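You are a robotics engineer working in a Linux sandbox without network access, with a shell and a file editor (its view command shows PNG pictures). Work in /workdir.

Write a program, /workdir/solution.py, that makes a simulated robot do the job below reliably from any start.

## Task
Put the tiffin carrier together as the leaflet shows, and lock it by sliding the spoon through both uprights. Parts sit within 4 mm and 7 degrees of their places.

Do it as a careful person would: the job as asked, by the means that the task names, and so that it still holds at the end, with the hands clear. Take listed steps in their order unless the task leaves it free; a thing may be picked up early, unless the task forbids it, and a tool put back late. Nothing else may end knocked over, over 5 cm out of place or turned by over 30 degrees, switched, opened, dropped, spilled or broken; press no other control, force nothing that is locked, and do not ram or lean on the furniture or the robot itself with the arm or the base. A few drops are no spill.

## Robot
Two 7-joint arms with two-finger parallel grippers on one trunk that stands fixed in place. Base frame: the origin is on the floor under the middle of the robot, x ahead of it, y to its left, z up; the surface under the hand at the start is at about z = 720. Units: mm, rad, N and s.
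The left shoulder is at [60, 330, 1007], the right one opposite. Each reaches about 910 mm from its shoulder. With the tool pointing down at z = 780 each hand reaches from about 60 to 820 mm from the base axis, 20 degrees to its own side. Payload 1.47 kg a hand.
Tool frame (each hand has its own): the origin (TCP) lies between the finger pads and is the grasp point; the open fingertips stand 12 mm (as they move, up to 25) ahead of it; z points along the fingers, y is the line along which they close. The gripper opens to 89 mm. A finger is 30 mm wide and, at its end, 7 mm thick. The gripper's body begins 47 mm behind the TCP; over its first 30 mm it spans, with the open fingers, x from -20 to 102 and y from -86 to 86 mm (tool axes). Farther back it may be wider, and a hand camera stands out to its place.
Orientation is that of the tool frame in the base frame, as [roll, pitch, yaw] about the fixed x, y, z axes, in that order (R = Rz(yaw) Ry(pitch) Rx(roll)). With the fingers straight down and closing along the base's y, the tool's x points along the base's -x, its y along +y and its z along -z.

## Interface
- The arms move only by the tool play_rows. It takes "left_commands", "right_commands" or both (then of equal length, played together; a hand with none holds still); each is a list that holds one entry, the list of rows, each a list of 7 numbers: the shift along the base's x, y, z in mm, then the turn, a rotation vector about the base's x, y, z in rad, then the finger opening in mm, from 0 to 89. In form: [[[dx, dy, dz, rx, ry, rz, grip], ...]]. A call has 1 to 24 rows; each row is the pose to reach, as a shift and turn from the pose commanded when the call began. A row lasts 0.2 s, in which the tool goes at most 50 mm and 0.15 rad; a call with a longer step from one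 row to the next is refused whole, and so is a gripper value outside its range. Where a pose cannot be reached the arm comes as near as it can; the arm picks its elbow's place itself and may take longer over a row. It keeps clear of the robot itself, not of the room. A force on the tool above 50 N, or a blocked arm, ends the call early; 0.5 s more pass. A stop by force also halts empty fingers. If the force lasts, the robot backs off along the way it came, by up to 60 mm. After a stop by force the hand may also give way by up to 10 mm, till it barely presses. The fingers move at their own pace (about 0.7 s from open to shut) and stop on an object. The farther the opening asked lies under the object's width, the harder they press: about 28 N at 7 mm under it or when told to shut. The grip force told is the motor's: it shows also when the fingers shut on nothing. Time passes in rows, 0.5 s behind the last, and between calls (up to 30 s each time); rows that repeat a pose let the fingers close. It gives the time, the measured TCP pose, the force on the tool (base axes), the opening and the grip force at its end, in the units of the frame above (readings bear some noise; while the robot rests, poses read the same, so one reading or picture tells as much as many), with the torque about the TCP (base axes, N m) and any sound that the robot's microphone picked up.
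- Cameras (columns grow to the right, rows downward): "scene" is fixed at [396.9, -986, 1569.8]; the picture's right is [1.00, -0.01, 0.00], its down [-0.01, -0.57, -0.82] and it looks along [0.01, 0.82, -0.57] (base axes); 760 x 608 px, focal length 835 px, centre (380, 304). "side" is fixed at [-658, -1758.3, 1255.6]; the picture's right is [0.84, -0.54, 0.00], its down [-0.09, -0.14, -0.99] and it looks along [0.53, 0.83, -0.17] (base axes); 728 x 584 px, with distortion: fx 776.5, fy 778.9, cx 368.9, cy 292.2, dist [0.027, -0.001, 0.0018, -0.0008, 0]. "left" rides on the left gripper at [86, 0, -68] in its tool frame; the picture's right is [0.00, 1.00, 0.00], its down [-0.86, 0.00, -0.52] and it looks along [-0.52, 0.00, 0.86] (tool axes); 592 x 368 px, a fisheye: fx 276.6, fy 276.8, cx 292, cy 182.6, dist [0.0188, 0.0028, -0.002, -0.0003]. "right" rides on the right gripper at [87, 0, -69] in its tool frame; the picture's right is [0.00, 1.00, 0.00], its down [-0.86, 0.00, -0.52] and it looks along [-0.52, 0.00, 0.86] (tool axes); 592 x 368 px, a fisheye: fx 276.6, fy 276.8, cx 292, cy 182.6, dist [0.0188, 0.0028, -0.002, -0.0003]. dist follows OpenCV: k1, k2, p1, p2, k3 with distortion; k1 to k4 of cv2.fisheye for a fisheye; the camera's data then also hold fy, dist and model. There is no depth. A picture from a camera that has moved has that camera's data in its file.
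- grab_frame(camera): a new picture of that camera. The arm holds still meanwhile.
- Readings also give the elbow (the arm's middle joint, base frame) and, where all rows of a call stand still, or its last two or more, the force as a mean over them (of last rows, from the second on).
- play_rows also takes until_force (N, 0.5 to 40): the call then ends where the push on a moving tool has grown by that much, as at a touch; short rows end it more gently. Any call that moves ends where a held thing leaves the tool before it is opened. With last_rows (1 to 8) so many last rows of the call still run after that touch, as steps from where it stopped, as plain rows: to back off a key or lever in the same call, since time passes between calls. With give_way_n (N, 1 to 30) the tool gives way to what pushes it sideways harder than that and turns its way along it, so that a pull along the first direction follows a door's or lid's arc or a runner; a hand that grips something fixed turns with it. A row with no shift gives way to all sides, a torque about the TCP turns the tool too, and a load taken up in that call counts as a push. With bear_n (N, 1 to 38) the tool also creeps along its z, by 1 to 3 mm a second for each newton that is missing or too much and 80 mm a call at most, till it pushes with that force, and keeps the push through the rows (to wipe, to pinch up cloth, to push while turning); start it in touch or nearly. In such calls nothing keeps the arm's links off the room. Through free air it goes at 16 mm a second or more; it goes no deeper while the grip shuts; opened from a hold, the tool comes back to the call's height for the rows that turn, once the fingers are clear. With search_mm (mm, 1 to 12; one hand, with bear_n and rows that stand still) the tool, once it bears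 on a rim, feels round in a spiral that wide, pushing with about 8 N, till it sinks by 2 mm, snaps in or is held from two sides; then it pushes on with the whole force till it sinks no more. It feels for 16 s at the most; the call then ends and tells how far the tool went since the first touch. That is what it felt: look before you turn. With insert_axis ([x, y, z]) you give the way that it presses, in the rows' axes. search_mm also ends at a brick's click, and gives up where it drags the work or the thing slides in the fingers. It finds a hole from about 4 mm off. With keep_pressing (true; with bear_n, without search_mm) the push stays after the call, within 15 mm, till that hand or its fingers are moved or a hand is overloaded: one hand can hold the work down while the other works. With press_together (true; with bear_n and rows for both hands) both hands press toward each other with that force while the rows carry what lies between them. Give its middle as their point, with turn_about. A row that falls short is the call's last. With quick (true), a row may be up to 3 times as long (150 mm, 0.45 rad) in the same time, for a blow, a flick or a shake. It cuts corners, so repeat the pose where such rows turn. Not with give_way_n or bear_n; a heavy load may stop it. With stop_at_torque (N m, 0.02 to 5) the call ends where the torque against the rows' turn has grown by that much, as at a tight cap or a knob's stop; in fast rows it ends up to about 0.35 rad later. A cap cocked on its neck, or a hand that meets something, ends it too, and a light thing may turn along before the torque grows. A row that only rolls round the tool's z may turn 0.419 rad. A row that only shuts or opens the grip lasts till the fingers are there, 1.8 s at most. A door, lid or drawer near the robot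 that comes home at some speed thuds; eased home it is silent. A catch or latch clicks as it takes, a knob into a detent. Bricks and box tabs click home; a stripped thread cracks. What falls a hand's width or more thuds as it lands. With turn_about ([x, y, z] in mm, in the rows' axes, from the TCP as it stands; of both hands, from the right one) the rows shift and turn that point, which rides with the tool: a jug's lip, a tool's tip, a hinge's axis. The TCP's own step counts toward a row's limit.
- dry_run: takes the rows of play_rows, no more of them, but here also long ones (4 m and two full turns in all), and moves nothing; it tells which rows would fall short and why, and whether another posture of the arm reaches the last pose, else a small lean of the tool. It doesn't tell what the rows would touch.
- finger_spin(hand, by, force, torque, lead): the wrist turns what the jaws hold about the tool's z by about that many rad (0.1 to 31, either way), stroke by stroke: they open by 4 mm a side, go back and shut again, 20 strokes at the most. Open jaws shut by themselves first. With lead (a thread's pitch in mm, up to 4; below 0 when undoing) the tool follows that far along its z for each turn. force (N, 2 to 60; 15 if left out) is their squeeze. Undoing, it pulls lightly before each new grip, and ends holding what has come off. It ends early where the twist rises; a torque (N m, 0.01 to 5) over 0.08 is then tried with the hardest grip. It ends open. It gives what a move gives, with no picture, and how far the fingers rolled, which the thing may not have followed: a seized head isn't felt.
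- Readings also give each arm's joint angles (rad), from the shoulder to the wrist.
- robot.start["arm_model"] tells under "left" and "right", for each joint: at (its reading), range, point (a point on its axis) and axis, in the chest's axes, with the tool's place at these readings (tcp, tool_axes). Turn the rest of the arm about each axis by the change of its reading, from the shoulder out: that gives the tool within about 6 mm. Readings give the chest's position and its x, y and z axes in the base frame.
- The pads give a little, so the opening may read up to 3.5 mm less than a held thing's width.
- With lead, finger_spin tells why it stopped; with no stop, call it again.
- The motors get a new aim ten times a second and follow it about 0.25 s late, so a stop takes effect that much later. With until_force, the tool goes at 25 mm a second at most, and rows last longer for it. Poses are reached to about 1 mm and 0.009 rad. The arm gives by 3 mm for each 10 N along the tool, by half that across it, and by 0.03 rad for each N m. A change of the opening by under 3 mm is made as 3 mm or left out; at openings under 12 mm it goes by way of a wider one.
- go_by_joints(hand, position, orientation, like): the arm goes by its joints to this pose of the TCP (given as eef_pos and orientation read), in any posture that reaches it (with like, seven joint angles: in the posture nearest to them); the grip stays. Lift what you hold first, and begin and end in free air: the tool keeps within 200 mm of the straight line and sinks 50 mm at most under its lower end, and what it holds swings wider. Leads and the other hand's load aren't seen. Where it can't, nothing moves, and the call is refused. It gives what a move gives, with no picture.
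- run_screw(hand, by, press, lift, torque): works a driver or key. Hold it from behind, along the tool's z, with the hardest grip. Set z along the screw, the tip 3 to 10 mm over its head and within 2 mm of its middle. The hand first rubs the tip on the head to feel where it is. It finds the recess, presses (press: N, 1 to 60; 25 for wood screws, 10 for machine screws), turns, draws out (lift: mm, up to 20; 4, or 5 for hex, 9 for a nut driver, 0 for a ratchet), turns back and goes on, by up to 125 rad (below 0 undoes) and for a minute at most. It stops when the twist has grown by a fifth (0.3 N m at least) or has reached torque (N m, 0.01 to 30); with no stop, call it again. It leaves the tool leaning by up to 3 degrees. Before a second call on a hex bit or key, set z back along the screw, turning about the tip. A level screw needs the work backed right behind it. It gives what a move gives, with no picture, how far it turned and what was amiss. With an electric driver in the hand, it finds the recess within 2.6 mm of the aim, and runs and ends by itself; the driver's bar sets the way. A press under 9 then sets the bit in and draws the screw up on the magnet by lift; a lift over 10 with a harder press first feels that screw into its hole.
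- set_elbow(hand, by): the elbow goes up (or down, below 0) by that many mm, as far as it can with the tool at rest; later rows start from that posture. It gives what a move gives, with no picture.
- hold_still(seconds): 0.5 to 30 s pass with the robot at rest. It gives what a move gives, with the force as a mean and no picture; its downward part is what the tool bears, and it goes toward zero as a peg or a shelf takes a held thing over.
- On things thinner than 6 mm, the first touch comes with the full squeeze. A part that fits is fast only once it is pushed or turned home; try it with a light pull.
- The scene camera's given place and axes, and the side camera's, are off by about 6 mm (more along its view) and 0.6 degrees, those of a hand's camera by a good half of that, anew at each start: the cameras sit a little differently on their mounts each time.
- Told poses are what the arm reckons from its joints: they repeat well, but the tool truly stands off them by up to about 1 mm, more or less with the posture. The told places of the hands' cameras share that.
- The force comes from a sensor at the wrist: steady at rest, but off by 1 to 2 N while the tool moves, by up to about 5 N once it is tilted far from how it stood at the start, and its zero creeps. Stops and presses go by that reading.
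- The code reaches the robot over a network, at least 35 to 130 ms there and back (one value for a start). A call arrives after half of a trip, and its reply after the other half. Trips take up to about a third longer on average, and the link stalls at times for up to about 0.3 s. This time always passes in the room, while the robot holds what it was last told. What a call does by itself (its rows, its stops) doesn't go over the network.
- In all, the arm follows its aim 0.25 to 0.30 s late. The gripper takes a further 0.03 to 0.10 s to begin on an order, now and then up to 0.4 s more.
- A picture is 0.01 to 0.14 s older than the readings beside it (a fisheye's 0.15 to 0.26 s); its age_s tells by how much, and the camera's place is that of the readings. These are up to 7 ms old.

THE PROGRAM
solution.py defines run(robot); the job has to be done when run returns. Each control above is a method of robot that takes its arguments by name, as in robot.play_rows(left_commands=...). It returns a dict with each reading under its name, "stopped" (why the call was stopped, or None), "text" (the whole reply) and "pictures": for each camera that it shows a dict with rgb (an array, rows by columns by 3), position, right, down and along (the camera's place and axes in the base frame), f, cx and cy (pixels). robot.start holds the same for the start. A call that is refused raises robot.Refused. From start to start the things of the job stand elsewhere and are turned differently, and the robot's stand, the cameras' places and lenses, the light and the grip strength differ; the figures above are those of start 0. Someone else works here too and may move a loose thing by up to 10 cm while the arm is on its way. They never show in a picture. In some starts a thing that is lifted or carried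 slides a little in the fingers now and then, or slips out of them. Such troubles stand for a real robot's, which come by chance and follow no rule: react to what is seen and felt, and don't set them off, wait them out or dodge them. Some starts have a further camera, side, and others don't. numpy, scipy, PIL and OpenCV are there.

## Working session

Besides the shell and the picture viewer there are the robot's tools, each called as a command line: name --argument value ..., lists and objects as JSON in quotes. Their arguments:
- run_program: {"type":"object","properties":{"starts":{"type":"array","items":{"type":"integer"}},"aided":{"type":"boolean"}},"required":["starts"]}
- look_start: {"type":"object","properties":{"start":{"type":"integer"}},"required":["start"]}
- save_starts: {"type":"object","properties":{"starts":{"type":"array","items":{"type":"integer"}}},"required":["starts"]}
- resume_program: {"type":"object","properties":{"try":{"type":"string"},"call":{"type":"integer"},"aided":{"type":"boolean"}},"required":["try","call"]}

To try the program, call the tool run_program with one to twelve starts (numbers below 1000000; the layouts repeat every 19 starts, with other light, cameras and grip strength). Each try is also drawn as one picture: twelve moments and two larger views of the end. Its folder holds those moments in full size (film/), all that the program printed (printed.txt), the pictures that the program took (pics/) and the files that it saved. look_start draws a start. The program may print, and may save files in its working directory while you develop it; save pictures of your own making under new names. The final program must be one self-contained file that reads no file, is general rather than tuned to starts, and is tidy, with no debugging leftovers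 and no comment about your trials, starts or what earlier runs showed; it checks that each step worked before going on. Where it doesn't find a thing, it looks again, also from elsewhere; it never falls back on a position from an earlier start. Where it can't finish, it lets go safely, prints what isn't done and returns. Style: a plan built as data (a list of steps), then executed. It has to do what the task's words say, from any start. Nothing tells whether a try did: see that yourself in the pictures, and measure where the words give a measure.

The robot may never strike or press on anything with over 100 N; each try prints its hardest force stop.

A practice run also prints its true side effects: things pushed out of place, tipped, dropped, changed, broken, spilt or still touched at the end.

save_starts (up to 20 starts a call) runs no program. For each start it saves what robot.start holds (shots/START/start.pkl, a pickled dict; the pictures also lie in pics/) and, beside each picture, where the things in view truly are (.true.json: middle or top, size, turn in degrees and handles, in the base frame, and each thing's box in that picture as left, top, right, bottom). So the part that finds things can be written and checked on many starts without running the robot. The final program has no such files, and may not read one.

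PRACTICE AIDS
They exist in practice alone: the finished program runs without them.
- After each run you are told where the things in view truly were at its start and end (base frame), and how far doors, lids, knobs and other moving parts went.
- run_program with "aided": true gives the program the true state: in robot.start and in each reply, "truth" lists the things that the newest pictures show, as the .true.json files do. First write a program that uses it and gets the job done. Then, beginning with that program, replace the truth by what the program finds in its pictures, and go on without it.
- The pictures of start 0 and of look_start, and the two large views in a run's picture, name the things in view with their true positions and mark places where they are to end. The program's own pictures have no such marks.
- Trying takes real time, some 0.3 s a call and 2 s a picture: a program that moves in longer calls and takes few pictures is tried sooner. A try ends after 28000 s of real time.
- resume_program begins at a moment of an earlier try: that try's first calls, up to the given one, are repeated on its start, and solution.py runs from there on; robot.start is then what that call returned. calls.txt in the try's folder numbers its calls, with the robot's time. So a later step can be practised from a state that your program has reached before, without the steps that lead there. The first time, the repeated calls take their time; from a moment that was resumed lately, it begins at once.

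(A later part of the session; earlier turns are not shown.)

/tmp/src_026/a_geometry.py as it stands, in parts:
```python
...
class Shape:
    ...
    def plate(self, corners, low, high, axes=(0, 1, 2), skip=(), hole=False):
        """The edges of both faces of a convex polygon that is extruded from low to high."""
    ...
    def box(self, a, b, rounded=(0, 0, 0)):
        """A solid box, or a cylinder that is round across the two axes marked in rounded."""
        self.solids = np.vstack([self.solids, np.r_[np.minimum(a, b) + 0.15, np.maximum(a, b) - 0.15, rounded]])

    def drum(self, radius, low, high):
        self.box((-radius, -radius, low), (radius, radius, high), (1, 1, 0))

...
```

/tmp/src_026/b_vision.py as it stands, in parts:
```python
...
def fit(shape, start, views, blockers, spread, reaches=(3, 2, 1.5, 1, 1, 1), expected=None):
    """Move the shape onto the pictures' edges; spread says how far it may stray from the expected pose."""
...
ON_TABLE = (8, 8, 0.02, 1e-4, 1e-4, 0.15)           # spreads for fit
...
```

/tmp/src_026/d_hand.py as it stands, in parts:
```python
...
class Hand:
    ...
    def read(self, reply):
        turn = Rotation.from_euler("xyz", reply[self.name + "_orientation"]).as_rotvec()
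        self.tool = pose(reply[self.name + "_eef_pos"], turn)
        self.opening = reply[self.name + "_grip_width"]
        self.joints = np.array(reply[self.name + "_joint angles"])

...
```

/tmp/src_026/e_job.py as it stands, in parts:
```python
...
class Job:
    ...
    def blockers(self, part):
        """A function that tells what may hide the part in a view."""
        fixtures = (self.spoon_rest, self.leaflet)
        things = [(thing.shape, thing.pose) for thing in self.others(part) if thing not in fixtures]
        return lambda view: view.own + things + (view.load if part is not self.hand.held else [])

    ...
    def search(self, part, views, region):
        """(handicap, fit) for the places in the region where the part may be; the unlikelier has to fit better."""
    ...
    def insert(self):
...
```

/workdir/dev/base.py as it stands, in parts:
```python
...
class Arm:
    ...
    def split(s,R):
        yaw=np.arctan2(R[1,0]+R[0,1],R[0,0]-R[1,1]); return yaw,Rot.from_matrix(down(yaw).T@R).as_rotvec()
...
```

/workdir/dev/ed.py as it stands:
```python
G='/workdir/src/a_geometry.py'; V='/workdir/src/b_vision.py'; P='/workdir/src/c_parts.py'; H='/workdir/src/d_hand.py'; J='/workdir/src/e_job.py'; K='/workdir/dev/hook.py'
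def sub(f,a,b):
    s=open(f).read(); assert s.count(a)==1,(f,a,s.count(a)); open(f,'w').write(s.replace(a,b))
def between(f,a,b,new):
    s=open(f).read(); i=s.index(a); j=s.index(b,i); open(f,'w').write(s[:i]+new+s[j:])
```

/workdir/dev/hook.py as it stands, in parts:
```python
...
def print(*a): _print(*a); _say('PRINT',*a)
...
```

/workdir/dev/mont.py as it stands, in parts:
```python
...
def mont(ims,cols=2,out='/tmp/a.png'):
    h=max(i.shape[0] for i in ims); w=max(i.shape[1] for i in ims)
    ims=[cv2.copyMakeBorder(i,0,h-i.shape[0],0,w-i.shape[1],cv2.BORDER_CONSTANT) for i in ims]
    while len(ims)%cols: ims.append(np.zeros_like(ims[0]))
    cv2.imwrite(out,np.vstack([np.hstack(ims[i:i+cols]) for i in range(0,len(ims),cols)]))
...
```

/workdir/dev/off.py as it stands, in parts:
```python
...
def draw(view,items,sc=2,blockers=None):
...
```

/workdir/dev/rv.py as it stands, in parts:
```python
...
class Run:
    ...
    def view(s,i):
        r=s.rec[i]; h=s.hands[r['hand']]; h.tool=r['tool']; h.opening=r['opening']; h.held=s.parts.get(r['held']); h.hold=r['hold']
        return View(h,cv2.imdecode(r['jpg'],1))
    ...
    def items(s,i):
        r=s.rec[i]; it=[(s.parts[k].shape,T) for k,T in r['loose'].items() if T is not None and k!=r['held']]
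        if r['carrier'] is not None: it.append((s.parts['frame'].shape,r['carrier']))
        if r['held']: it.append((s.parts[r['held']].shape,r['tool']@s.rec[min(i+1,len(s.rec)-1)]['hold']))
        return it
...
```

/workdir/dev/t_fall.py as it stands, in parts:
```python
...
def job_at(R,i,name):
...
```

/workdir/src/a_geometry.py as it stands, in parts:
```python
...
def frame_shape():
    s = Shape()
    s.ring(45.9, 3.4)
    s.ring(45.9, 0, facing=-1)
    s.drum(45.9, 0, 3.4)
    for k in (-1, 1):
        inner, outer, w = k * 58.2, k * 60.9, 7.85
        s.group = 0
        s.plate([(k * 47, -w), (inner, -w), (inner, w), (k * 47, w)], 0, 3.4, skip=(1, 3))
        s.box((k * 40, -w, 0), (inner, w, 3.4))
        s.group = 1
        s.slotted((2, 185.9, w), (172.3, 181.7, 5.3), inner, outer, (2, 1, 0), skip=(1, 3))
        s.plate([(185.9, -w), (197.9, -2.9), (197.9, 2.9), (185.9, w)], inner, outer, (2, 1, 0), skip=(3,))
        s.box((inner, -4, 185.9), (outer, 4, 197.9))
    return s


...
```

```bash
cd /workdir && sed -n 1,140p runs/026_start152/log.txt | cut -c1-220
```

```text
18 45s spot carrier [0, 1, 2, 3, 4, 5] True 1:0.58[0.56 0.60]577 last 0.19[0.39 0.11]214 [447.7 164.8 720.0] 71.0 err [-0.3 0.8 -0.0] yaw 0.0 tilt 0.0/0
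18 45s spot deep tin [0, 1, 2, 3, 4, 5] True 1:0.48[0.51 0.43]313 last 0.48[0.51 0.43]313 [357.8 402.1 720.0] 11.5 err [-0.2 1.1 -0.0] yaw 0.5 tilt 0.0/0
18 45s spot medium tin [0, 1, 2, 3, 4, 5] True 1:0.62[0.64 0.58]347 last 0.13[0.16 0.09]416 [348.6 -194.7 720.0] 7.7 err [0.6 -0.7 0.0] yaw -0.3 tilt 0.0/0
18 45s spot shallow tin [0, 1, 2, 3, 4, 5] True 1:0.48[0.54 0.41]175 last 0.48[0.54 0.41]175 [449.4 562.7 720.0] 66.7 err [-0.6 -0.3 -0.0] yaw -0.3 tilt 0.0/0
18 45s spot lid [0, 1, 2, 3, 4, 5] True 1:0.72[0.72 0.70]191 last 0.18[0.08 0.00]32 [405.5 -9.1 720.0] -0.2 err [0.5 -0.1 -0.0] yaw -0.0 tilt 0.0/0
18 45s spot handle [0, 1, 2, 3, 4, 5] True 1:0.56[0.61 0.52]686 1:0.19[0.22 0.16]508 last 0.18[0.25 0.12]251 [607.1 -4.2 720.0] 140.8 err [0.1 -0.2 0.3] yaw -0.2 tilt 0.0/0
18 45s spot spoon [0, 1, 2, 3, 4, 5] True 1:0.59[0.59 0.57]273 1:0.27[0.35 0.18]146 last 0.27[0.35 0.18]146 [578.7 352.7 745.6] -90.0 err [-1.3 1.7 -0.0] yaw -0.0 tilt 0.0/0
18 45s spot carrier [0, 1, 2, 3, 4, 5] True  last 0.65[0.64 0.66]565 [448.6 164.8 720.0] 70.9 err [0.6 0.8 -0.0] yaw -0.1 tilt 0.0/0
18 45s spot deep tin [0, 1, 2, 3, 4, 5] True  last 0.54[0.57 0.49]310 [358.2 402.1 720.0] 11.0 err [0.2 1.1 -0.0] yaw 0.0 tilt 0.0/0
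18 45s spot medium tin [0, 1, 2, 3, 4, 5] True  last 0.63[0.66 0.59]348 [348.3 -194.8 720.0] 7.7 err [0.3 -0.8 0.0] yaw -0.3 tilt 0.0/0
18 45s spot shallow tin [0, 1, 2, 3, 4, 5] True  last 0.50[0.56 0.42]176 [449.4 564.5 720.0] 67.0 err [-0.6 1.5 -0.0] yaw 0.0 tilt 0.0/0
18 45s spot lid [0, 1, 2, 3, 4, 5] True  last 0.73[0.75 0.67]191 [405.3 -9.0 720.0] -0.2 err [0.3 0.0 -0.0] yaw 0.0 tilt 0.0/0
18 45s spot handle [0, 1, 2, 3, 4, 5] True  last 0.56[0.62 0.50]681 [607.1 -3.9 720.0] 140.7 err [0.1 0.1 0.3] yaw -0.3 tilt 0.0/0
18 45s spot spoon [0, 1, 2, 3, 4, 5] True  last 0.66[0.70 0.60]274 [579.4 352.7 745.6] -89.9 err [-0.6 1.7 -0.0] yaw 0.1 tilt 0.0/0
18 45s spot leaflet [0, 1, 2, 3, 4, 5] True 1:0.64[0.65 0.62]321 last 0.45[0.47 0.42]324 [704.4 -94.6 720.0] -86.3 err [0.2 -1.4 0.0] yaw 0.7 tilt 0.0/0
18 45s ######## STEP deep tin
19 79s    TRUE deep tin at [358.0 401.0 751.0 11.0 0.0] [720.0, 782.0] tool [300 -519 1060] w 88.8
20 79s === grasp deep tin left [0.0 -51.0 52.0] [0.00 -0.00 -1.00] [1.00 0.00 0.00] twin 0
24 92s spot deep tin [6] True 1:0.47[0.52 0.41]217 0:0.47[0.52 0.41]217 last 0.47[0.52 0.41]217 [358.1 402.0 720.0] 11.1 err [0.1 1.0 -0.0] yaw 0.1 tilt 0.0/0
27 98s spot deep tin [7] True  last 0.53[0.61 0.44]197 [357.7 402.3 720.0] 11.0 err [-0.3 1.3 -0.0] yaw -0.0 tilt 0.0/0
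30 102s    TRUE deep tin in tool [0.3 -48.5 20.3 0.1 0.0] [745.0, 808.0] tool [367 352 797] w 4.8
31 102s hold [8] deep tin kept 0.53[0.66 0.42]194 slid 0.54[0.67 0.43]194 NEW [0.0 -49.5 52.7] [-0.5 -0.3 0.2] cant 0 w 4.8 err [-0.6 1.2 -1.3] yaw 0.1 tilt 0.6/0
34 110s hold [9] deep tin kept 0.65[0.72 0.57]193 slid 0.65[0.71 0.57]194  [0.0 -49.5 52.7] [-0.5 -0.3 0.2] cant 0 w 4.8 err [-0.0 0.1 -0.7] yaw -0.2 tilt 0.3/0
36 114s hold [10] deep tin kept 0.65[0.71 0.57]193 slid 0.66[0.74 0.57]193  [0.0 -49.5 52.7] [-0.5 -0.3 0.2] cant 0 w 4.8 err [-0.0 0.9 -1.4] yaw -0.2 tilt 0.1/0
36 114s spot carrier [10] True 1:0.64[0.57 0.70]169 0:0.64[0.57 0.70]169 last 0.64[0.57 0.70]169 [447.7 165.1 720.0] 70.7 err [-0.3 1.1 -0.0] yaw -0.3 tilt 0.0/0
36 114s spot carrier [9, 10] True  last 0.60[0.49 0.74]391 [448.3 164.8 720.0] 71.1 err [0.3 0.8 -0.0] yaw 0.1 tilt 0.0/0
39 122s hold [11] deep tin kept 0.67[0.72 0.60]193 slid 0.68[0.74 0.59]193  [0.0 -49.5 52.7] [-0.5 -0.3 0.2] cant 0 w 4.8 err [0.6 1.5 -1.3] yaw 0.3 tilt 0.2/0
39 122s check [11] 0.60[0.47 0.74]99 [0.4 -0.0]
39 122s align 0.60[0.49 0.75]490 0.60[0.49 0.75]490 [448.4 164.8] 71.1 err [0.4 0.8 -0.0] yaw 0.1 tilt 0.0/0
41 126s hold [12] deep tin kept 0.62[0.73 0.51]191 slid 0.62[0.76 0.50]191  [0.0 -49.5 52.7] [-0.5 -0.3 0.2] cant 0 w 4.8 err [0.5 1.4 -0.7] yaw 0.3 tilt 0.1/0
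41 126s check [12] 0.54[0.39 0.75]125 [-0.5 -0.0]
41 126s align 0.58[0.47 0.75]616 0.58[0.47 0.75]616 [448.3 164.8] 71.1 err [0.3 0.8 -0.0] yaw 0.1 tilt 0.0/0
42 128s hold_still  [] [496.0 148.4 928.7] F [0.40 -0.50 -1.00] w 4.8
44 133s hold_still  [] [495.7 148.7 910.7] F [0.50 -0.50 -1.30] w 4.8
45 133s hold [13] deep tin kept 0.63[0.72 0.53]184 slid 0.64[0.76 0.53]184  [0.0 -49.5 52.7] [-0.5 -0.3 0.2] cant 0 w 4.8 err [0.3 0.7 -0.6] yaw 0.3 tilt 0.2/0
45 133s check [13] 0.53[0.37 0.74]123 [-0.4 -0.0]
48 140s hold [14] deep tin kept 0.60[0.69 0.49]146 slid 0.60[0.69 0.49]146  [0.0 -49.5 52.7] [-0.5 -0.3 0.2] cant 0 w 4.8 err [-0.4 0.6 -1.6] yaw 0.2 tilt 0.3/0
48 140s check [14] 0.61[0.50 0.66]117 [-0.9 0.2]
49 144s play_rows stopped in row 11 (left hand): the force on the tool changed by as muc [] [496.3 148.3 775.4] F [0.50 -0.40 -0.30] w 4.8
49 144s let go [-0.0 -0.9 3.1] TRULY [-0.6 -1.3 4.0] yaw 0 tilt 0
50 145s    TRUE deep tin at [449.0 163.0 755.0 71.0 0.0] [724.0, 786.0] tool [496 148 775] w 36.0
56 155s spot carrier [15, 16] False  last 0.34[0.09 0.63]300 [448.3 164.8 720.0] 71.1 err [0.3 0.8 -0.0] yaw 0.1 tilt 0.0/0
56 155s spot carrier [15, 16] True 1:0.43[0.44 0.38]308 0:0.34[0.09 0.63]300 last 0.34[0.09 0.63]300 [454.1 164.1 720.0] 82.6 err [6.1 0.1 0.0] yaw 11.6 tilt 0.0/0
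56 155s spot deep tin [15, 16] True  last 0.44[0.54 0.35]304 [448.9 164.4 723.6] 71.6 err [0.2 1.4 -0.4] yaw 0.6 tilt 0.6/0
56 155s home deep tin False [-0.09 5.21 0.19] TRULY [-0.6 -1.3 4.0] yaw 0 tilt 0
57 155s === grasp deep tin left [0.0 51.0 52.0] [0.00 -0.00 -1.00] [1.00 0.00 0.00] twin 0
61 171s spot deep tin [17] True 1:0.45[0.52 0.36]145 3:0.36[0.51 0.25]147 4:0.50[0.63 0.38]148 0:0.51[0.68 0.38]150 last 0.51[0.68 0.38]150 [448.4 164.0 723.0] 70.9 err [-0.1 1.1 -1.0] yaw -0.1 tilt 0.9/0
64 178s spot deep tin [18] True  last 0.54[0.69 0.41]130 [448.5 164.4 723.5] 70.9 err [-0.2 1.3 -0.5] yaw -0.1 tilt 0.5/0
67 180s hold [19] deep tin kept 0.34[0.37 0.27]125 slid 0.52[0.70 0.38]127 NEW [0.1 49.6 52.0] [0.0 -0.3 0.1] cant 0 w 4.8 err [-0.6 0.9 -0.8] yaw 0.1 tilt 0.3/0
68 186s    TRUE deep tin in tool [-0.5 49.7 21.0 0.0 1.0] [832.0, 895.0] tool [400 182 884] w 4.8
73 196s hold [20] deep tin kept 0.67[0.65 0.67]191 slid 0.67[0.66 0.66]193  [0.1 49.6 52.0] [0.0 -0.3 0.1] cant 0 w 4.8 err [0.3 0.9 -0.2] yaw -0.3 tilt 0.0/0
75 199s hold [21] deep tin kept 0.66[0.70 0.60]192 slid 0.67[0.71 0.60]193  [0.1 49.6 52.0] [0.0 -0.3 0.1] cant 0 w 4.8 err [0.6 1.7 -1.2] yaw -0.3 tilt 0.4/1
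75 199s spot carrier [21] True 1:0.65[0.54 0.77]231 0:0.48[0.45 0.47]232 last 0.48[0.45 0.47]232 [447.3 164.8 720.0] 71.8 err [-0.7 0.8 -0.0] yaw 0.8 tilt 0.0/0
75 199s spot carrier [20, 21] True  last 0.60[0.49 0.73]389 [447.2 164.8 720.0] 71.9 err [-0.8 0.8 -0.0] yaw 0.9 tilt 0.0/0
78 207s hold [22] deep tin kept 0.64[0.65 0.59]192 slid 0.64[0.66 0.59]192  [0.1 49.6 52.0] [0.0 -0.3 0.1] cant 0 w 4.8 err [0.1 1.2 -0.1] yaw -0.1 tilt 0.4/0
78 207s check [22] 0.57[0.51 0.60]103 [1.2 0.0]
78 207s align 0.59[0.49 0.71]493 0.59[0.49 0.71]493 [448.1 164.8] 71.4 err [0.1 0.8 -0.0] yaw 0.4 tilt 0.0/0
81 212s hold [23] deep tin kept 0.62[0.66 0.56]189 slid 0.62[0.65 0.56]189  [0.1 49.6 52.0] [0.0 -0.3 0.1] cant 0 w 4.8 err [0.0 0.9 0.0] yaw -0.6 tilt 0.2/0
81 212s check [23] 0.61[0.55 0.62]124 [-0.1 0.3]
81 212s align 0.59[0.51 0.70]617 0.59[0.51 0.70]617 [448.2 164.9] 71.4 err [0.2 0.9 -0.0] yaw 0.4 tilt 0.0/0
82 214s hold_still  [] [401.1 180.9 928.3] F [0.50 -0.30 -0.90] w 4.8
84 219s hold_still  [] [401.1 180.8 910.9] F [0.50 -0.60 -0.70] w 4.8
85 219s hold [24] deep tin kept 0.63[0.64 0.59]182 slid 0.63[0.65 0.58]184  [0.1 49.6 52.0] [0.0 -0.3 0.1] cant 0 w 4.8 err [0.0 0.8 -0.3] yaw -0.6 tilt 0.2/0
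85 219s check [24] 0.63[0.56 0.65]123 [0.2 0.1]
88 227s hold [25] deep tin kept 0.55[0.66 0.44]141 slid 0.55[0.66 0.44]141  [0.1 49.6 52.0] [0.0 -0.3 0.1] cant 0 w 4.8 err [0.3 0.7 -1.0] yaw -0.6 tilt 0.2/0
88 227s check [25] 0.60[0.59 0.55]119 [0.2 0.2]
89 230s play_rows stopped in row 11 (left hand): the force on the tool changed by as muc [] [401.8 181.0 775.4] F [0.40 -0.60 -0.20] w 4.8
89 230s let go [0.4 -0.5 3.4] TRULY [0.3 -0.9 4.0] yaw 1 tilt 0
90 231s    TRUE deep tin at [449.0 164.0 755.0 72.0 0.0] [724.0, 786.0] tool [402 181 775] w 36.0
96 241s spot carrier [26, 27] False  last 0.37[0.09 0.63]298 [448.2 164.9 720.0] 71.4 err [0.2 0.9 -0.0] yaw 0.4 tilt 0.0/0
96 241s spot carrier [26, 27] True 1:0.39[0.33 0.36]303 0:0.37[0.09 0.63]298 last 0.37[0.09 0.63]298 [453.0 164.3 720.0] 83.6 err [5.0 0.3 -0.0] yaw 12.6 tilt 0.0/0
96 241s spot deep tin [26, 27] True  last 0.43[0.54 0.34]307 [448.1 164.9 723.1] 71.7 err [-0.6 1.0 -0.9] yaw -0.3 tilt 0.6/0
96 241s home deep tin False [-0.58 4.88 0.21] TRULY [0.3 -0.9 4.0] yaw 1 tilt 0
97 241s === grasp deep tin left [0.0 51.0 52.0] [0.00 -0.00 -1.00] [1.00 0.00 0.00] twin 0
101 258s spot deep tin [28] True 1:0.45[0.49 0.38]142 3:0.30[0.49 0.19]150 4:0.52[0.63 0.41]145 4:0.30[0.27 0.30]149 0:0.53[0.67 0.40]146 last 0.53[0.67 0.40]146 [448.1 164.8 723.0] 70.9 err [-0.5 0.9 -1.0] yaw -1.1 tilt
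104 265s spot deep tin [29] True  last 0.55[0.70 0.42]124 [448.5 165.3 723.3] 71.4 err [-0.3 1.2 -0.7] yaw -0.6 tilt 0.3/0
106 268s    TRUE deep tin at [447.0 165.0 755.0 72.0 0.0] [724.0, 786.0] tool [401 182 776] w 4.8
107 268s hold [30] deep tin kept 0.54[0.70 0.40]122 slid 0.54[0.71 0.40]123 NEW [0.2 49.8 52.2] [-0.1 -0.5 0.1] cant 0 w 4.8 err [0.6 0.6 -1.0] yaw -0.6 tilt 0.3/0
108 274s    TRUE deep tin in tool [-0.8 50.2 21.1 0.7 1.0] [832.0, 895.0] tool [400 182 884] w 4.8
113 283s hold [31] deep tin kept 0.68[0.66 0.66]190 slid 0.66[0.65 0.65]193  [0.2 49.8 52.2] [-0.1 -0.5 0.1] cant 0 w 4.8 err [0.7 0.6 -0.7] yaw -0.6 tilt 0.3/1
115 287s hold [32] deep tin kept 0.68[0.73 0.61]191 slid 0.68[0.73 0.61]192  [0.2 49.8 52.2] [-0.1 -0.5 0.1] cant 0 w 4.8 err [0.2 0.6 -1.4] yaw -0.6 tilt 0.1/0
115 287s spot carrier [32] True 1:0.67[0.56 0.77]230 0:0.49[0.47 0.47]232 last 0.49[0.47 0.47]232 [446.6 164.8 720.0] 72.2 err [-1.4 0.8 -0.0] yaw 0.2 tilt 0.0/0
115 287s spot carrier [31, 32] True  last 0.62[0.52 0.73]389 [446.9 164.7 720.0] 72.1 err [-1.1 0.7 -0.0] yaw 0.1 tilt 0.0/0
118 295s hold [33] deep tin kept 0.64[0.67 0.59]191 slid 0.64[0.67 0.59]192  [0.2 49.8 52.2] [-0.1 -0.5 0.1] cant 0 w 4.8 err [0.6 0.7 -0.2] yaw 0.1 tilt 0.1/0
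118 295s check [33] 0.59[0.53 0.60]102 [1.1 0.1]
118 295s align 0.60[0.51 0.71]492 0.60[0.51 0.71]492 [447.6 164.8] 71.7 err [-0.4 0.8 -0.0] yaw -0.3 tilt 0.0/0
121 300s hold [34] deep tin kept 0.62[0.67 0.56]189 slid 0.62[0.67 0.55]189  [0.2 49.8 52.2] [-0.1 -0.5 0.1] cant 0 w 4.8 err [0.4 1.1 -0.5] yaw -0.4 tilt 0.1/0
121 300s check [34] 0.61[0.54 0.63]125 [0.2 0.6]
121 300s align 0.59[0.52 0.69]618 0.59[0.52 0.68]618 [448.0 164.8] 71.6 err [-0.0 0.8 -0.0] yaw -0.4 tilt 0.0/0
122 302s hold_still  [] [400.3 181.1 929.0] F [0.50 -0.40 -1.10] w 4.8
124 307s hold_still  [] [400.8 180.5 910.7] F [0.40 -0.30 -1.20] w 4.8
125 307s hold [35] deep tin kept 0.63[0.65 0.57]182 slid 0.63[0.66 0.58]183  [0.2 49.8 52.2] [-0.1 -0.5 0.1] cant 0 w 4.8 err [0.9 0.6 -0.7] yaw -0.4 tilt 0.1/0
125 307s check [35] 0.64[0.61 0.63]125 [-0.1 0.4]
128 315s hold [36] deep tin kept 0.54[0.65 0.43]143 slid 0.54[0.66 0.42]144  [0.2 49.8 52.2] [-0.1 -0.5 0.1] cant 0 w 4.8 err [0.5 0.7 -0.2] yaw -0.4 tilt 0.1/0
128 315s check [36] 0.50[0.39 0.57]122 [0.6 0.2]
129 318s play_rows stopped in row 10 (left hand): the force on the tool changed by as muc [] [401.4 180.8 776.4] F [0.40 -0.50 0.60] w 4.8
129 318s let go [0.2 -0.6 4.2] TRULY [0.0 0.0 4.0] yaw 0 tilt 0
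130 319s    TRUE deep tin at [448.0 164.0 755.0 72.0 0.0] [724.0, 786.0] tool [401 181 776] w 36.0
136 330s spot carrier [37, 38] False  last 0.30[0.02 0.64]298 [448.0 164.8 720.0] 71.6 err [-0.0 0.8 -0.0] yaw -0.4 tilt 0.0/0
136 330s spot carrier [37, 38] False 0:0.30[0.02 0.64]298 last 0.30[0.02 0.64]298 [448.0 164.8 720.0] 71.6 err [-0.0 0.8 -0.0] yaw -0.4 tilt 0.0/0
136 330s spot deep tin [37, 38] True  last 0.50[0.53 0.46]299 [448.1 164.3 723.7] 71.6 err [0.2 0.6 -0.3] yaw -0.4 tilt 0.4/0
136 330s home deep tin True [-0.03 0.49 0.01] TRULY [0.0 0.0 4.0] yaw 0 tilt 0
136 330s PRINT The deep tin is in place.
136 330s ######## STEP medium tin
137 330s === grasp medium tin left [0.0 -51.0 42.0] [0.00 -0.00 -1.00] [1.00 0.00 0.00] twin 0
138 337s    TRUE medium tin at [348.0 -194.0 746.0 -172.0 0.0] [720.0, 772.0] tool [355 -245 1014] w 36.0
141 347s spot medium tin [39] True 1:0.54[0.62 0.46]216 0:0.61[0.62 0.57]215 last 0.61[0.62 0.57]215 [349.4 -193.8 720.0] 8.0 err [1.4 0.2 -0.0] yaw -0.0 tilt 0.0/0
144 353s spot medium tin [40] True  last 0.62[0.63 0.58]197 [349.1 -193.2 720.0] 8.0 err [1.1 0.8 0.0] yaw -0.0 tilt 0.0/0
147 358s    TRUE medium tin in tool [-1.9 -49.7 15.9 -178.8 0.0] [745.0, 797.0] tool [356 -244 787] w 4.8
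148 358s hold [41] medium tin kept 0.66[0.74 0.58]193 slid 0.67[0.75 0.58]190 NEW [-0.3 -49.6 41.1] [-0.4 0.3 0.8] cant 0 w 4.8 err [1.7 0.2 0.8] yaw -0.4 tilt 0.5/0
151 365s hold [42] medium tin kept 0.76[0.75 0.74]193 slid 0.75[0.74 0.73]192  [-0.3 -49.6 41.1] [-0.4 0.3 0.8] cant 0 w 4.8 err [0.4 1.5 -0.1] yaw 0.3 tilt 0.3/0
153 368s hold [43] medium tin kept 0.68[0.74 0.60]192 slid 0.68[0.74 0.60]191  [-0.3 -49.6 41.1] [-0.4 0.3 0.8] cant 0 w 4.8 err [0.2 0.7 -0.7] yaw 0.5 tilt 0.1/0
153 368s spot carrier [43] True 1:0.47[0.41 0.53]297 0:0.47[0.41 0.53]297 last 0.47[0.41 0.53]297 [448.3 164.5 720.0] 71.5 err [0.3 0.5 -0.0] yaw -0.5 tilt 0.0/0
153 368s spot carrier [42, 43] True  last 0.52[0.49 0.55]507 [448.2 164.7 720.0] 71.5 err [0.2 0.7 -0.0] yaw -0.5 tilt 0.0/0
156 377s hold [44] medium tin kept 0.73[0.73 0.71]192 slid 0.73[0.72 0.71]192  [-0.3 -49.6 41.1] [-0.4 0.3 0.8] cant 0 w 4.8 err [0.3 0.9 -0.1] yaw 0.5 tilt 0.3/0
156 377s check [44] 0.58[0.53 0.62]166 [-0.4 0.4]
156 377s align 0.54[0.51 0.56]674 0.22[0.02 0.59]286 [447.9 165.0] 71.7 err [-0.1 1.0 -0.0] yaw -0.3 tilt 0.0/0
159 382s hold [45] medium tin kept 0.66[0.71 0.59]191 slid 0.66[0.71 0.59]191  [-0.3 -49.6 41.1] [-0.4 0.3 0.8] cant 0 w 4.8 err [-0.1 0.4 -0.1] yaw 0.5 tilt 0.3/0
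159 382s check [45] 0.58[0.57 0.57]196 [0.2 -0.1]
159 382s align 0.55[0.52 0.57]869 0.25[0.07 0.61]375 [448.1 164.9] 71.6 err [0.1 0.9 -0.0] yaw -0.4 tilt 0.0/0
160 385s hold_still  [] [495.0 148.9 927.5] F [0.00 -0.30 -0.80] w 4.8
162 389s hold_still  [] [495.1 148.4 909.5] F [0.30 -0.10 -0.80] w 4.8
163 389s hold [46] medium tin kept 0.65[0.72 0.57]183 slid 0.65[0.72 0.57]182  [-0.3 -49.6 41.1] [-0.4 0.3 0.8] cant 0 w 4.8 err [-0.1 0.9 -1.1] yaw 0.5 tilt 0.3/0
163 389s check [46] 0.57[0.54 0.58]199 [-0.2 0.1]
165 395s hold [47] medium tin kept 0.64[0.70 0.56]147 slid 0.64[0.70 0.56]147  [-0.3 -49.6 41.1] [-0.4 0.3 0.8] cant 0 w 4.8 err [0.1 1.3 -0.1] yaw 0.5 tilt 0.3/0
165 395s check [47] 0.60[0.61 0.58]235 [-0.4 0.4]
166 398s play_rows stopped in row 11 (left hand): the force on the tool changed by as muc [] [495.7 148.3 820.1] F [0.00 0.30 0.10] w 4.8
166 398s let go [0.1 -0.5 59.5] TRULY [0.3 -1.0 60.0] yaw -1 tilt 0
167 399s    TRUE medium tin at [449.0 164.0 806.0 -109.0 0.0] [780.0, 832.0] tool [496 148 820] w 36.0
173 409s spot carrier [48, 49] True  last 0.55[0.53 0.55]385 [447.7 164.7 720.0] 71.8 err [-0.3 0.7 -0.0] yaw -0.2 tilt 0.0/0
173 409s spot medium tin [48, 49] True  last 0.53[0.59 0.47]333 [448.8 164.0 779.8] 71.6 err [-0.3 0.0 -0.2] yaw 0.6 tilt 0.2/0
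173 409s home medium tin True [-0.00 1.34 0.00] TRULY [0.3 -1.0 60.0] yaw -1 tilt 0
173 409s PRINT The medium tin is in place.
173 409s ######## STEP shallow tin
174 409s === grasp shallow tin left [0.0 -51.0 36.0] [0.00 -0.00 -1.00] [1.00 0.00 0.00] twin 0
175 414s    TRUE shallow tin at [450.0 563.0 741.0 -113.0 0.0] [720.0, 762.0] tool [496 545 1014] w 36.0
178 424s spot shallow tin [50] True 1:0.37[0.37 0.35]214 0:0.49[0.56 0.42]211 last 0.49[0.56 0.42]211 [449.9 563.2 720.0] 68.1 err [-0.1 0.2 -0.0] yaw 1.1 tilt 0.0/0
181 430s spot shallow tin [51] True  last 0.47[0.52 0.40]198 [450.2 563.7 720.0] 69.2 err [0.2 0.7 -0.0] yaw 2.2 tilt 0.0/0
184 434s    TRUE shallow tin in tool [-0.2 -49.0 15.0 177.8 0.0] [745.0, 787.0] tool [498 546 781] w 4.8
185 434s hold [52] shallow tin kept 0.50[0.58 0.41]193 slid 0.53[0.62 0.43]194 NEW [-0.2 -49.6 36.7] [-0.1 0.3 0.0] cant 0 w 4.8 err [-0.4 0.4 -0.7] yaw 2.2 tilt 0.3/0
```

```bash
cd /workdir && cat dev/rv.py dev/t_seat.py && cat > dev/t_152.py <<'EOF'
import sys; sys.path.insert(0,'/workdir/dev')
from t_fall import *
R=Run('026_start152'); job=job_at(R,15,'deep tin'); views=[R.view(i) for i in (15,16)]
c=job.carrier
f=fit(c.shape,c.pose,views,job.blockers(c),ON_TABLE); print(f.shown,f.confirmed,f.merit)
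mont([lab(draw(v,[(c.shape,f.pose)],2,job.blockers(c)),i) for v,i in zip(views,(15,16))],1)
EOF
python dev/t_152.py
```

```text
import sys; sys.path.insert(0,'/workdir/dev')
from off import *
class Run:
    def __init__(s,name):
        d=glob.glob(f'/workdir/runs/{name}*')[0] if not name.startswith('/') else name
        if glob.glob(f'/workdir/runs/{name}'): d=f'/workdir/runs/{name}'
        s.start,s.rec=pickle.load(open(d+'/views.pkl','rb')); s.hands={k:Hand(Fake(s.start),k) for k in ('left','right')}; s.parts=make_parts()
        for r in s.rec: s.hands[r['hand']].mount=r['mount']
    def view(s,i):
        r=s.rec[i]; h=s.hands[r['hand']]; h.tool=r['tool']; h.opening=r['opening']; h.held=s.parts.get(r['held']); h.hold=r['hold']
        return View(h,cv2.imdecode(r['jpg'],1))
    def true(s,i,name):
        key=name.split()[0]; t=[t for t in s.rec[i]['truth'] if key in t['name']][0]
        dz={'spoon':-1.6,'lid':13,'handle':36.3,'frame':99,'deep tin':31,'medium tin':26,'shallow tin':21}[name]
        return level(np.array(t['centre'])-dz*UP,np.radians(t['yaw']))
    def items(s,i):
        r=s.rec[i]; it=[(s.parts[k].shape,T) for k,T in r['loose'].items() if T is not None and k!=r['held']]
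        if r['carrier'] is not None: it.append((s.parts['frame'].shape,r['carrier']))
        if r['held']: it.append((s.parts[r['held']].shape,r['tool']@s.rec[min(i+1,len(s.rec)-1)]['hold']))
        return it
if __name__=='__main__':
    R=Run(sys.argv[1]); sc=int(sys.argv[2]); ids=list(map(int,sys.argv[3:]))
    mont([lab(draw(R.view(i),R.items(i) if sc>0 else [],abs(sc),lambda v:v.own),i) for i in ids],max(1,3//abs(sc)+(abs(sc)==2)))
# offsets of the seated parts from the frame's axis: aimed, true, measured (base axes)
import sys,re,glob,numpy as np
np.set_printoptions(precision=1,suppress=True,linewidth=160)
def vec(s): return np.array(list(map(float,s.split())))
def R(a): a=np.radians(a); return np.array([[np.cos(a),-np.sin(a)],[np.sin(a),np.cos(a)]])
rows={}
for pat in sys.argv[1:]:
  for f in sorted(glob.glob(f'runs/{pat}*/log.txt')):
    out=[]
    for l in open(f):
        if 'STEP' in l: step=l.split('STEP ')[1].strip()
        m=re.search(r'(align|spot carrier).* \[(\S+ \S+)( \S+)?\] (\S+) err \[(.*?)\]',l)
        if m:
            car=vec(m[2]); yaw=float(m[4]); ec=vec(m[5])[:2]
            if m[1]=='align': ea=ec
        m=re.search(r'hold .* err \[(.*?)\]',l)
        if m: eh=vec(m[1])[:2]
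        m=re.search(r'let go \[(.*?)\]',l)
        if m: aim=R(yaw)@vec(m[1])[:2]
        m=re.search(r'spot (\w+ tin|lid|handle) .* \[(\S+ \S+ \S+)\] (\S+) err \[(.*?)\]',l)
        if m: p=vec(m[2])[:2]; ep=vec(m[4])[:2]
        if re.search(r' home .* True',l) and step!='spoon':
            true=(p-ep)-(car-ec); meas=p-car
            out.append('%s aim%s true%s meas%s'%(step[0],aim,true,meas)); rows.setdefault(step,[]).append(np.r_[aim,true,meas,ea,eh,ec,ep])
    if '-v' in sys.argv: print(f[5:-8],' | '.join(out))
for k,a in rows.items():
    a=np.array(a); print(k,len(a))
    for n,b in (('aim',a[:,0:2]),('true',a[:,2:4]),('meas',a[:,4:6]),('true-aim',a[:,2:4]-a[:,0:2]),('meas-true',a[:,4:6]-a[:,2:4]),('e_align',a[:,6:8]),('e_hold',a[:,8:10]),('e_car',a[:,10:12]),('e_part',a[:,12:14])):
        print('   %-10s mean'%n,b.mean(0),'sd',b.std(0),'max %.1f'%np.linalg.norm(b,axis=1).max())
[  5.39 295.28] [  0.72 188.9 ] 0.3369192526677752
```

View /tmp/a.png

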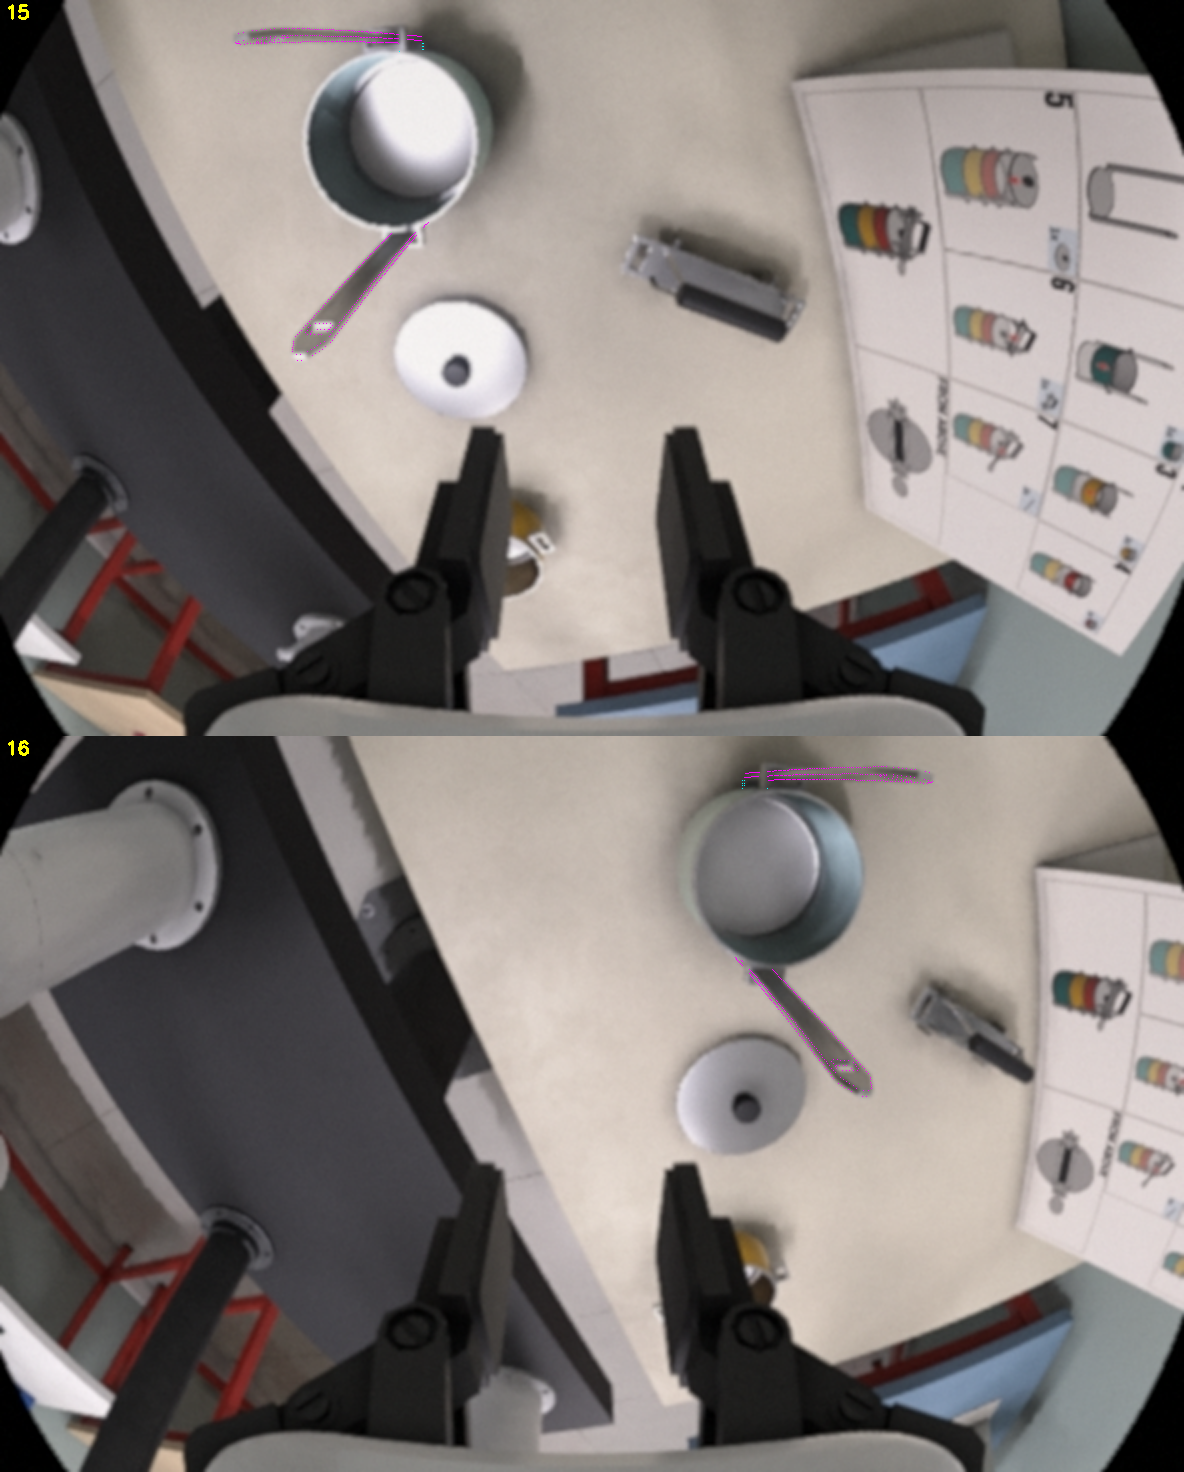

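```bash
cd /workdir && cat > dev/t_car.py <<'EOF'
# merit of the carrier in the check after each step, over recorded runs
import sys,re; sys.path.insert(0,'/workdir/dev')
from t_fall import *
res={}
for pat in sys.argv[1:]:
    for f in sorted(glob.glob(f'runs/{pat}*/log.txt')):
        L=open(f).read().split('\n'); step=None; R=None
        for k,l in enumerate(L):
            if 'STEP' in l: step=l.split('STEP ')[1].strip()
            if 'let go' in l and 'TRULY' in l:
                nxt=[m for m in (re.search(r'spot carrier \[(\d+), (\d+)\]',x) for x in L[k:k+6]) if m]
                if not nxt: continue
                ids=[int(nxt[0][1]),int(nxt[0][2])]; R=R or Run(f.split('/')[1])
                job=job_at(R,ids[0],step); views=[R.view(i) for i in ids]; c=job.carrier
                g=fit(c.shape,c.pose,views,job.blockers(c),ON_TABLE)
                res.setdefault(step,[]).append((g.merit,*g.shown,*(g.confirmed/(g.shown+3)),int(f.split('start')[1][:3])))
for k,a in res.items():
    a=np.array(a); a=a[a[:,0].argsort()]; print(k,len(a),'median %.2f'%np.median(a[:,0])); print(np.array2string(a[:5],precision=2,suppress_small=True))
EOF
python dev/t_car.py 021 022 026
```

```text
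deep tin 38 median 0.39
[[  0.26   4.45 301.82   0.01   0.62 131.  ]
 [  0.3    3.9  294.28   0.02   0.64 152.  ]
 [  0.3    4.97 304.9    0.04   0.64 138.  ]
 [  0.31   4.52 314.82   0.04   0.67 157.  ]
 [  0.32   4.39 291.78   0.04   0.67 150.  ]]
medium tin 36 median 0.61
[[  0.55  79.16 304.37   0.54   0.55 152.  ]
 [  0.56  83.   209.53   0.51   0.6  158.  ]
 [  0.57  84.14 313.24   0.57   0.55 131.  ]
 [  0.57  92.34 313.3    0.64   0.51 160.  ]
 [  0.58  84.86 317.54   0.61   0.54 138.  ]]
shallow tin 53 median 0.58
[[  0.47 160.88 212.81   0.54   0.41 151.  ]
 [  0.47 167.47 320.41   0.55   0.41 151.  ]
 [  0.48 159.45 219.58   0.58   0.4  151.  ]
 [  0.48 182.64 312.68   0.55   0.42 151.  ]
 [  0.48 190.68 365.51   0.55   0.42 151.  ]]
lid 34 median 0.54
[[  0.44 215.24 284.33   0.47   0.4  152.  ]
 [  0.46 191.77 255.78   0.45   0.46 144.  ]
 [  0.46 152.   328.28   0.5    0.42 161.  ]
 [  0.46 136.14 288.39   0.45   0.46 141.  ]
 [  0.47 162.31 308.36   0.45   0.48 160.  ]]
handle 32 median 0.54
[[  0.4  375.98 356.57   0.53   0.33 144.  ]
 [  0.48 376.02 351.07   0.59   0.4  152.  ]
 [  0.48 375.58 362.11   0.55   0.42 137.  ]
 [  0.49 383.7  329.22   0.62   0.4  160.  ]
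 [  0.49 384.48 259.72   0.59   0.42 132.  ]]
spoon 32 median 0.52
[[  0.46 824.39 444.53   0.49   0.42 153.  ]
 [  0.47 795.65 446.94   0.51   0.42 137.  ]
 [  0.47 810.92 448.45   0.57   0.4  144.  ]
 [  0.48 824.91 444.28   0.56   0.41 160.  ]
 [  0.48 792.65 445.06   0.52   0.43 152.  ]]
```

```bash
cd /workdir && PYTHONPATH=dev:$PYTHONPATH python - <<'EOF'
from ed import *
sub(G,'''    s.drum(45.9, 0, 3.4)
    for k in (-1, 1):
        inner, outer, w = k * 58.2, k * 60.9, 7.85
        s.group = 0
        s.plate([(k * 47, -w), (inner, -w), (inner, w), (k * 47, w)], 0, 3.4, skip=(1, 3))
        s.box((k * 40, -w, 0), (inner, w, 3.4))
        s.group = 1
''','''    s.drum(45.9, 0, 3.4)
    s.group = 1
    for k in (-1, 1):
        inner, outer, w = k * 58.2, k * 60.9, 7.85
        s.plate([(k * 47, -w), (inner, -w), (inner, w), (k * 47, w)], 0, 3.4, skip=(1, 3))
        s.box((k * 40, -w, 0), (inner, w, 3.4))
''')
EOF
cat dev/off.py | head -30; python dev/t_car.py 021 022 026
```

```text
import sys,pickle,glob,time
sys.path.insert(0,'/workdir/dev')
src=''.join(open(f).read() for f in sorted(glob.glob('/workdir/src/*.py')))
open('/tmp/sol_all.py','w').write(src)
sys.path.insert(0,'/tmp')
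from sol_all import *
from mont import mont,lab
np.set_printoptions(precision=2,suppress=True,linewidth=160)
class Fake:
    class Refused(Exception): pass
    def __init__(s,start): s.start=start
def truth_of(tr):
    out={}
    for t in tr:
        n=t['name'].replace('tiffin','').strip(); out[n]=t
    return out
def load_survey(n):
    start,log=pickle.load(open(f'/workdir/runs/008_start{n}/survey.pkl','rb'))
    rb=Fake(start); hands={k:Hand(rb,k) for k in ('left','right')}; views={'left':[],'right':[]}
    for k,tool,rgb,op in log:
        h=hands[k]; h.tool=tool; h.opening=op; views[k].append(View(h,rgb))
    return start,hands,views
def draw(view,items,sc=2,blockers=None):
    im=cv2.resize(view.rgb[:,:,::-1],None,fx=sc,fy=sc,interpolation=cv2.INTER_CUBIC).copy()
    for shape,T in items:
        p,_,w,key=shape.outline(apply(inv(T),view.pose[:3,3])); p=apply(T,p)
        if not len(p): continue
        s=view.sees(p,blockers(view) if blockers else ())
        for (u,v),k in zip(view.project(p[s]),key[s]):
            x,y=int(round((u+.5)*sc-.5)),int(round((v+.5)*sc-.5))
deep tin 38 median 0.50
[[  0.48   0.   307.78   0.     0.59 160.  ]
 [  0.49   0.   306.27   0.     0.61 131.  ]
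 [  0.49   0.   297.94   0.     0.62 146.  ]
 [  0.49   0.   298.68   0.     0.62 152.  ]
 [  0.49   0.   300.68   0.     0.62 152.  ]]
medium tin 36 median 0.62
[[  0.55  75.27 308.26   0.54   0.54 152.  ]
 [  0.56  78.95 213.58   0.5    0.6  158.  ]
 [  0.58  79.69 317.69   0.6    0.54 131.  ]
 [  0.58  87.38 318.26   0.67   0.5  160.  ]
 [  0.59  57.67 279.13   0.52   0.64 142.  ]]
shallow tin 53 median 0.58
[[  0.47 156.9  216.79   0.55   0.4  151.  ]
 [  0.48 163.02 324.86   0.57   0.4  151.  ]
 [  0.48 155.48 223.56   0.59   0.39 151.  ]
 [  0.48 178.2  317.13   0.56   0.41 151.  ]
 [  0.48 184.73 371.46   0.57   0.41 151.  ]]
lid 34 median 0.54
[[  0.44 211.28 288.29   0.47   0.4  152.  ]
 [  0.46 189.74 257.81   0.45   0.45 144.  ]
 [  0.46 151.47 328.82   0.5    0.42 161.  ]
 [  0.46 134.17 290.37   0.45   0.46 141.  ]
 [  0.47 161.78 308.89   0.45   0.48 160.  ]]
handle 32 median 0.54
[[  0.4  371.05 361.5    0.53   0.32 144.  ]
 [  0.48 372.13 354.96   0.59   0.4  152.  ]
 [  0.48 371.67 366.01   0.55   0.42 137.  ]
 [  0.49 378.74 334.18   0.62   0.4  160.  ]
 [  0.49 380.52 263.68   0.6    0.41 132.  ]]
spoon 32 median 0.52
[[  0.46 817.54 451.38   0.49   0.42 153.  ]
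 [  0.47 789.67 452.91   0.52   0.42 137.  ]
 [  0.47 804.91 454.47   0.57   0.39 144.  ]
 [  0.47 818.83 450.36   0.57   0.4  160.  ]
 [  0.48 786.71 451.     0.53   0.43 152.  ]]
```

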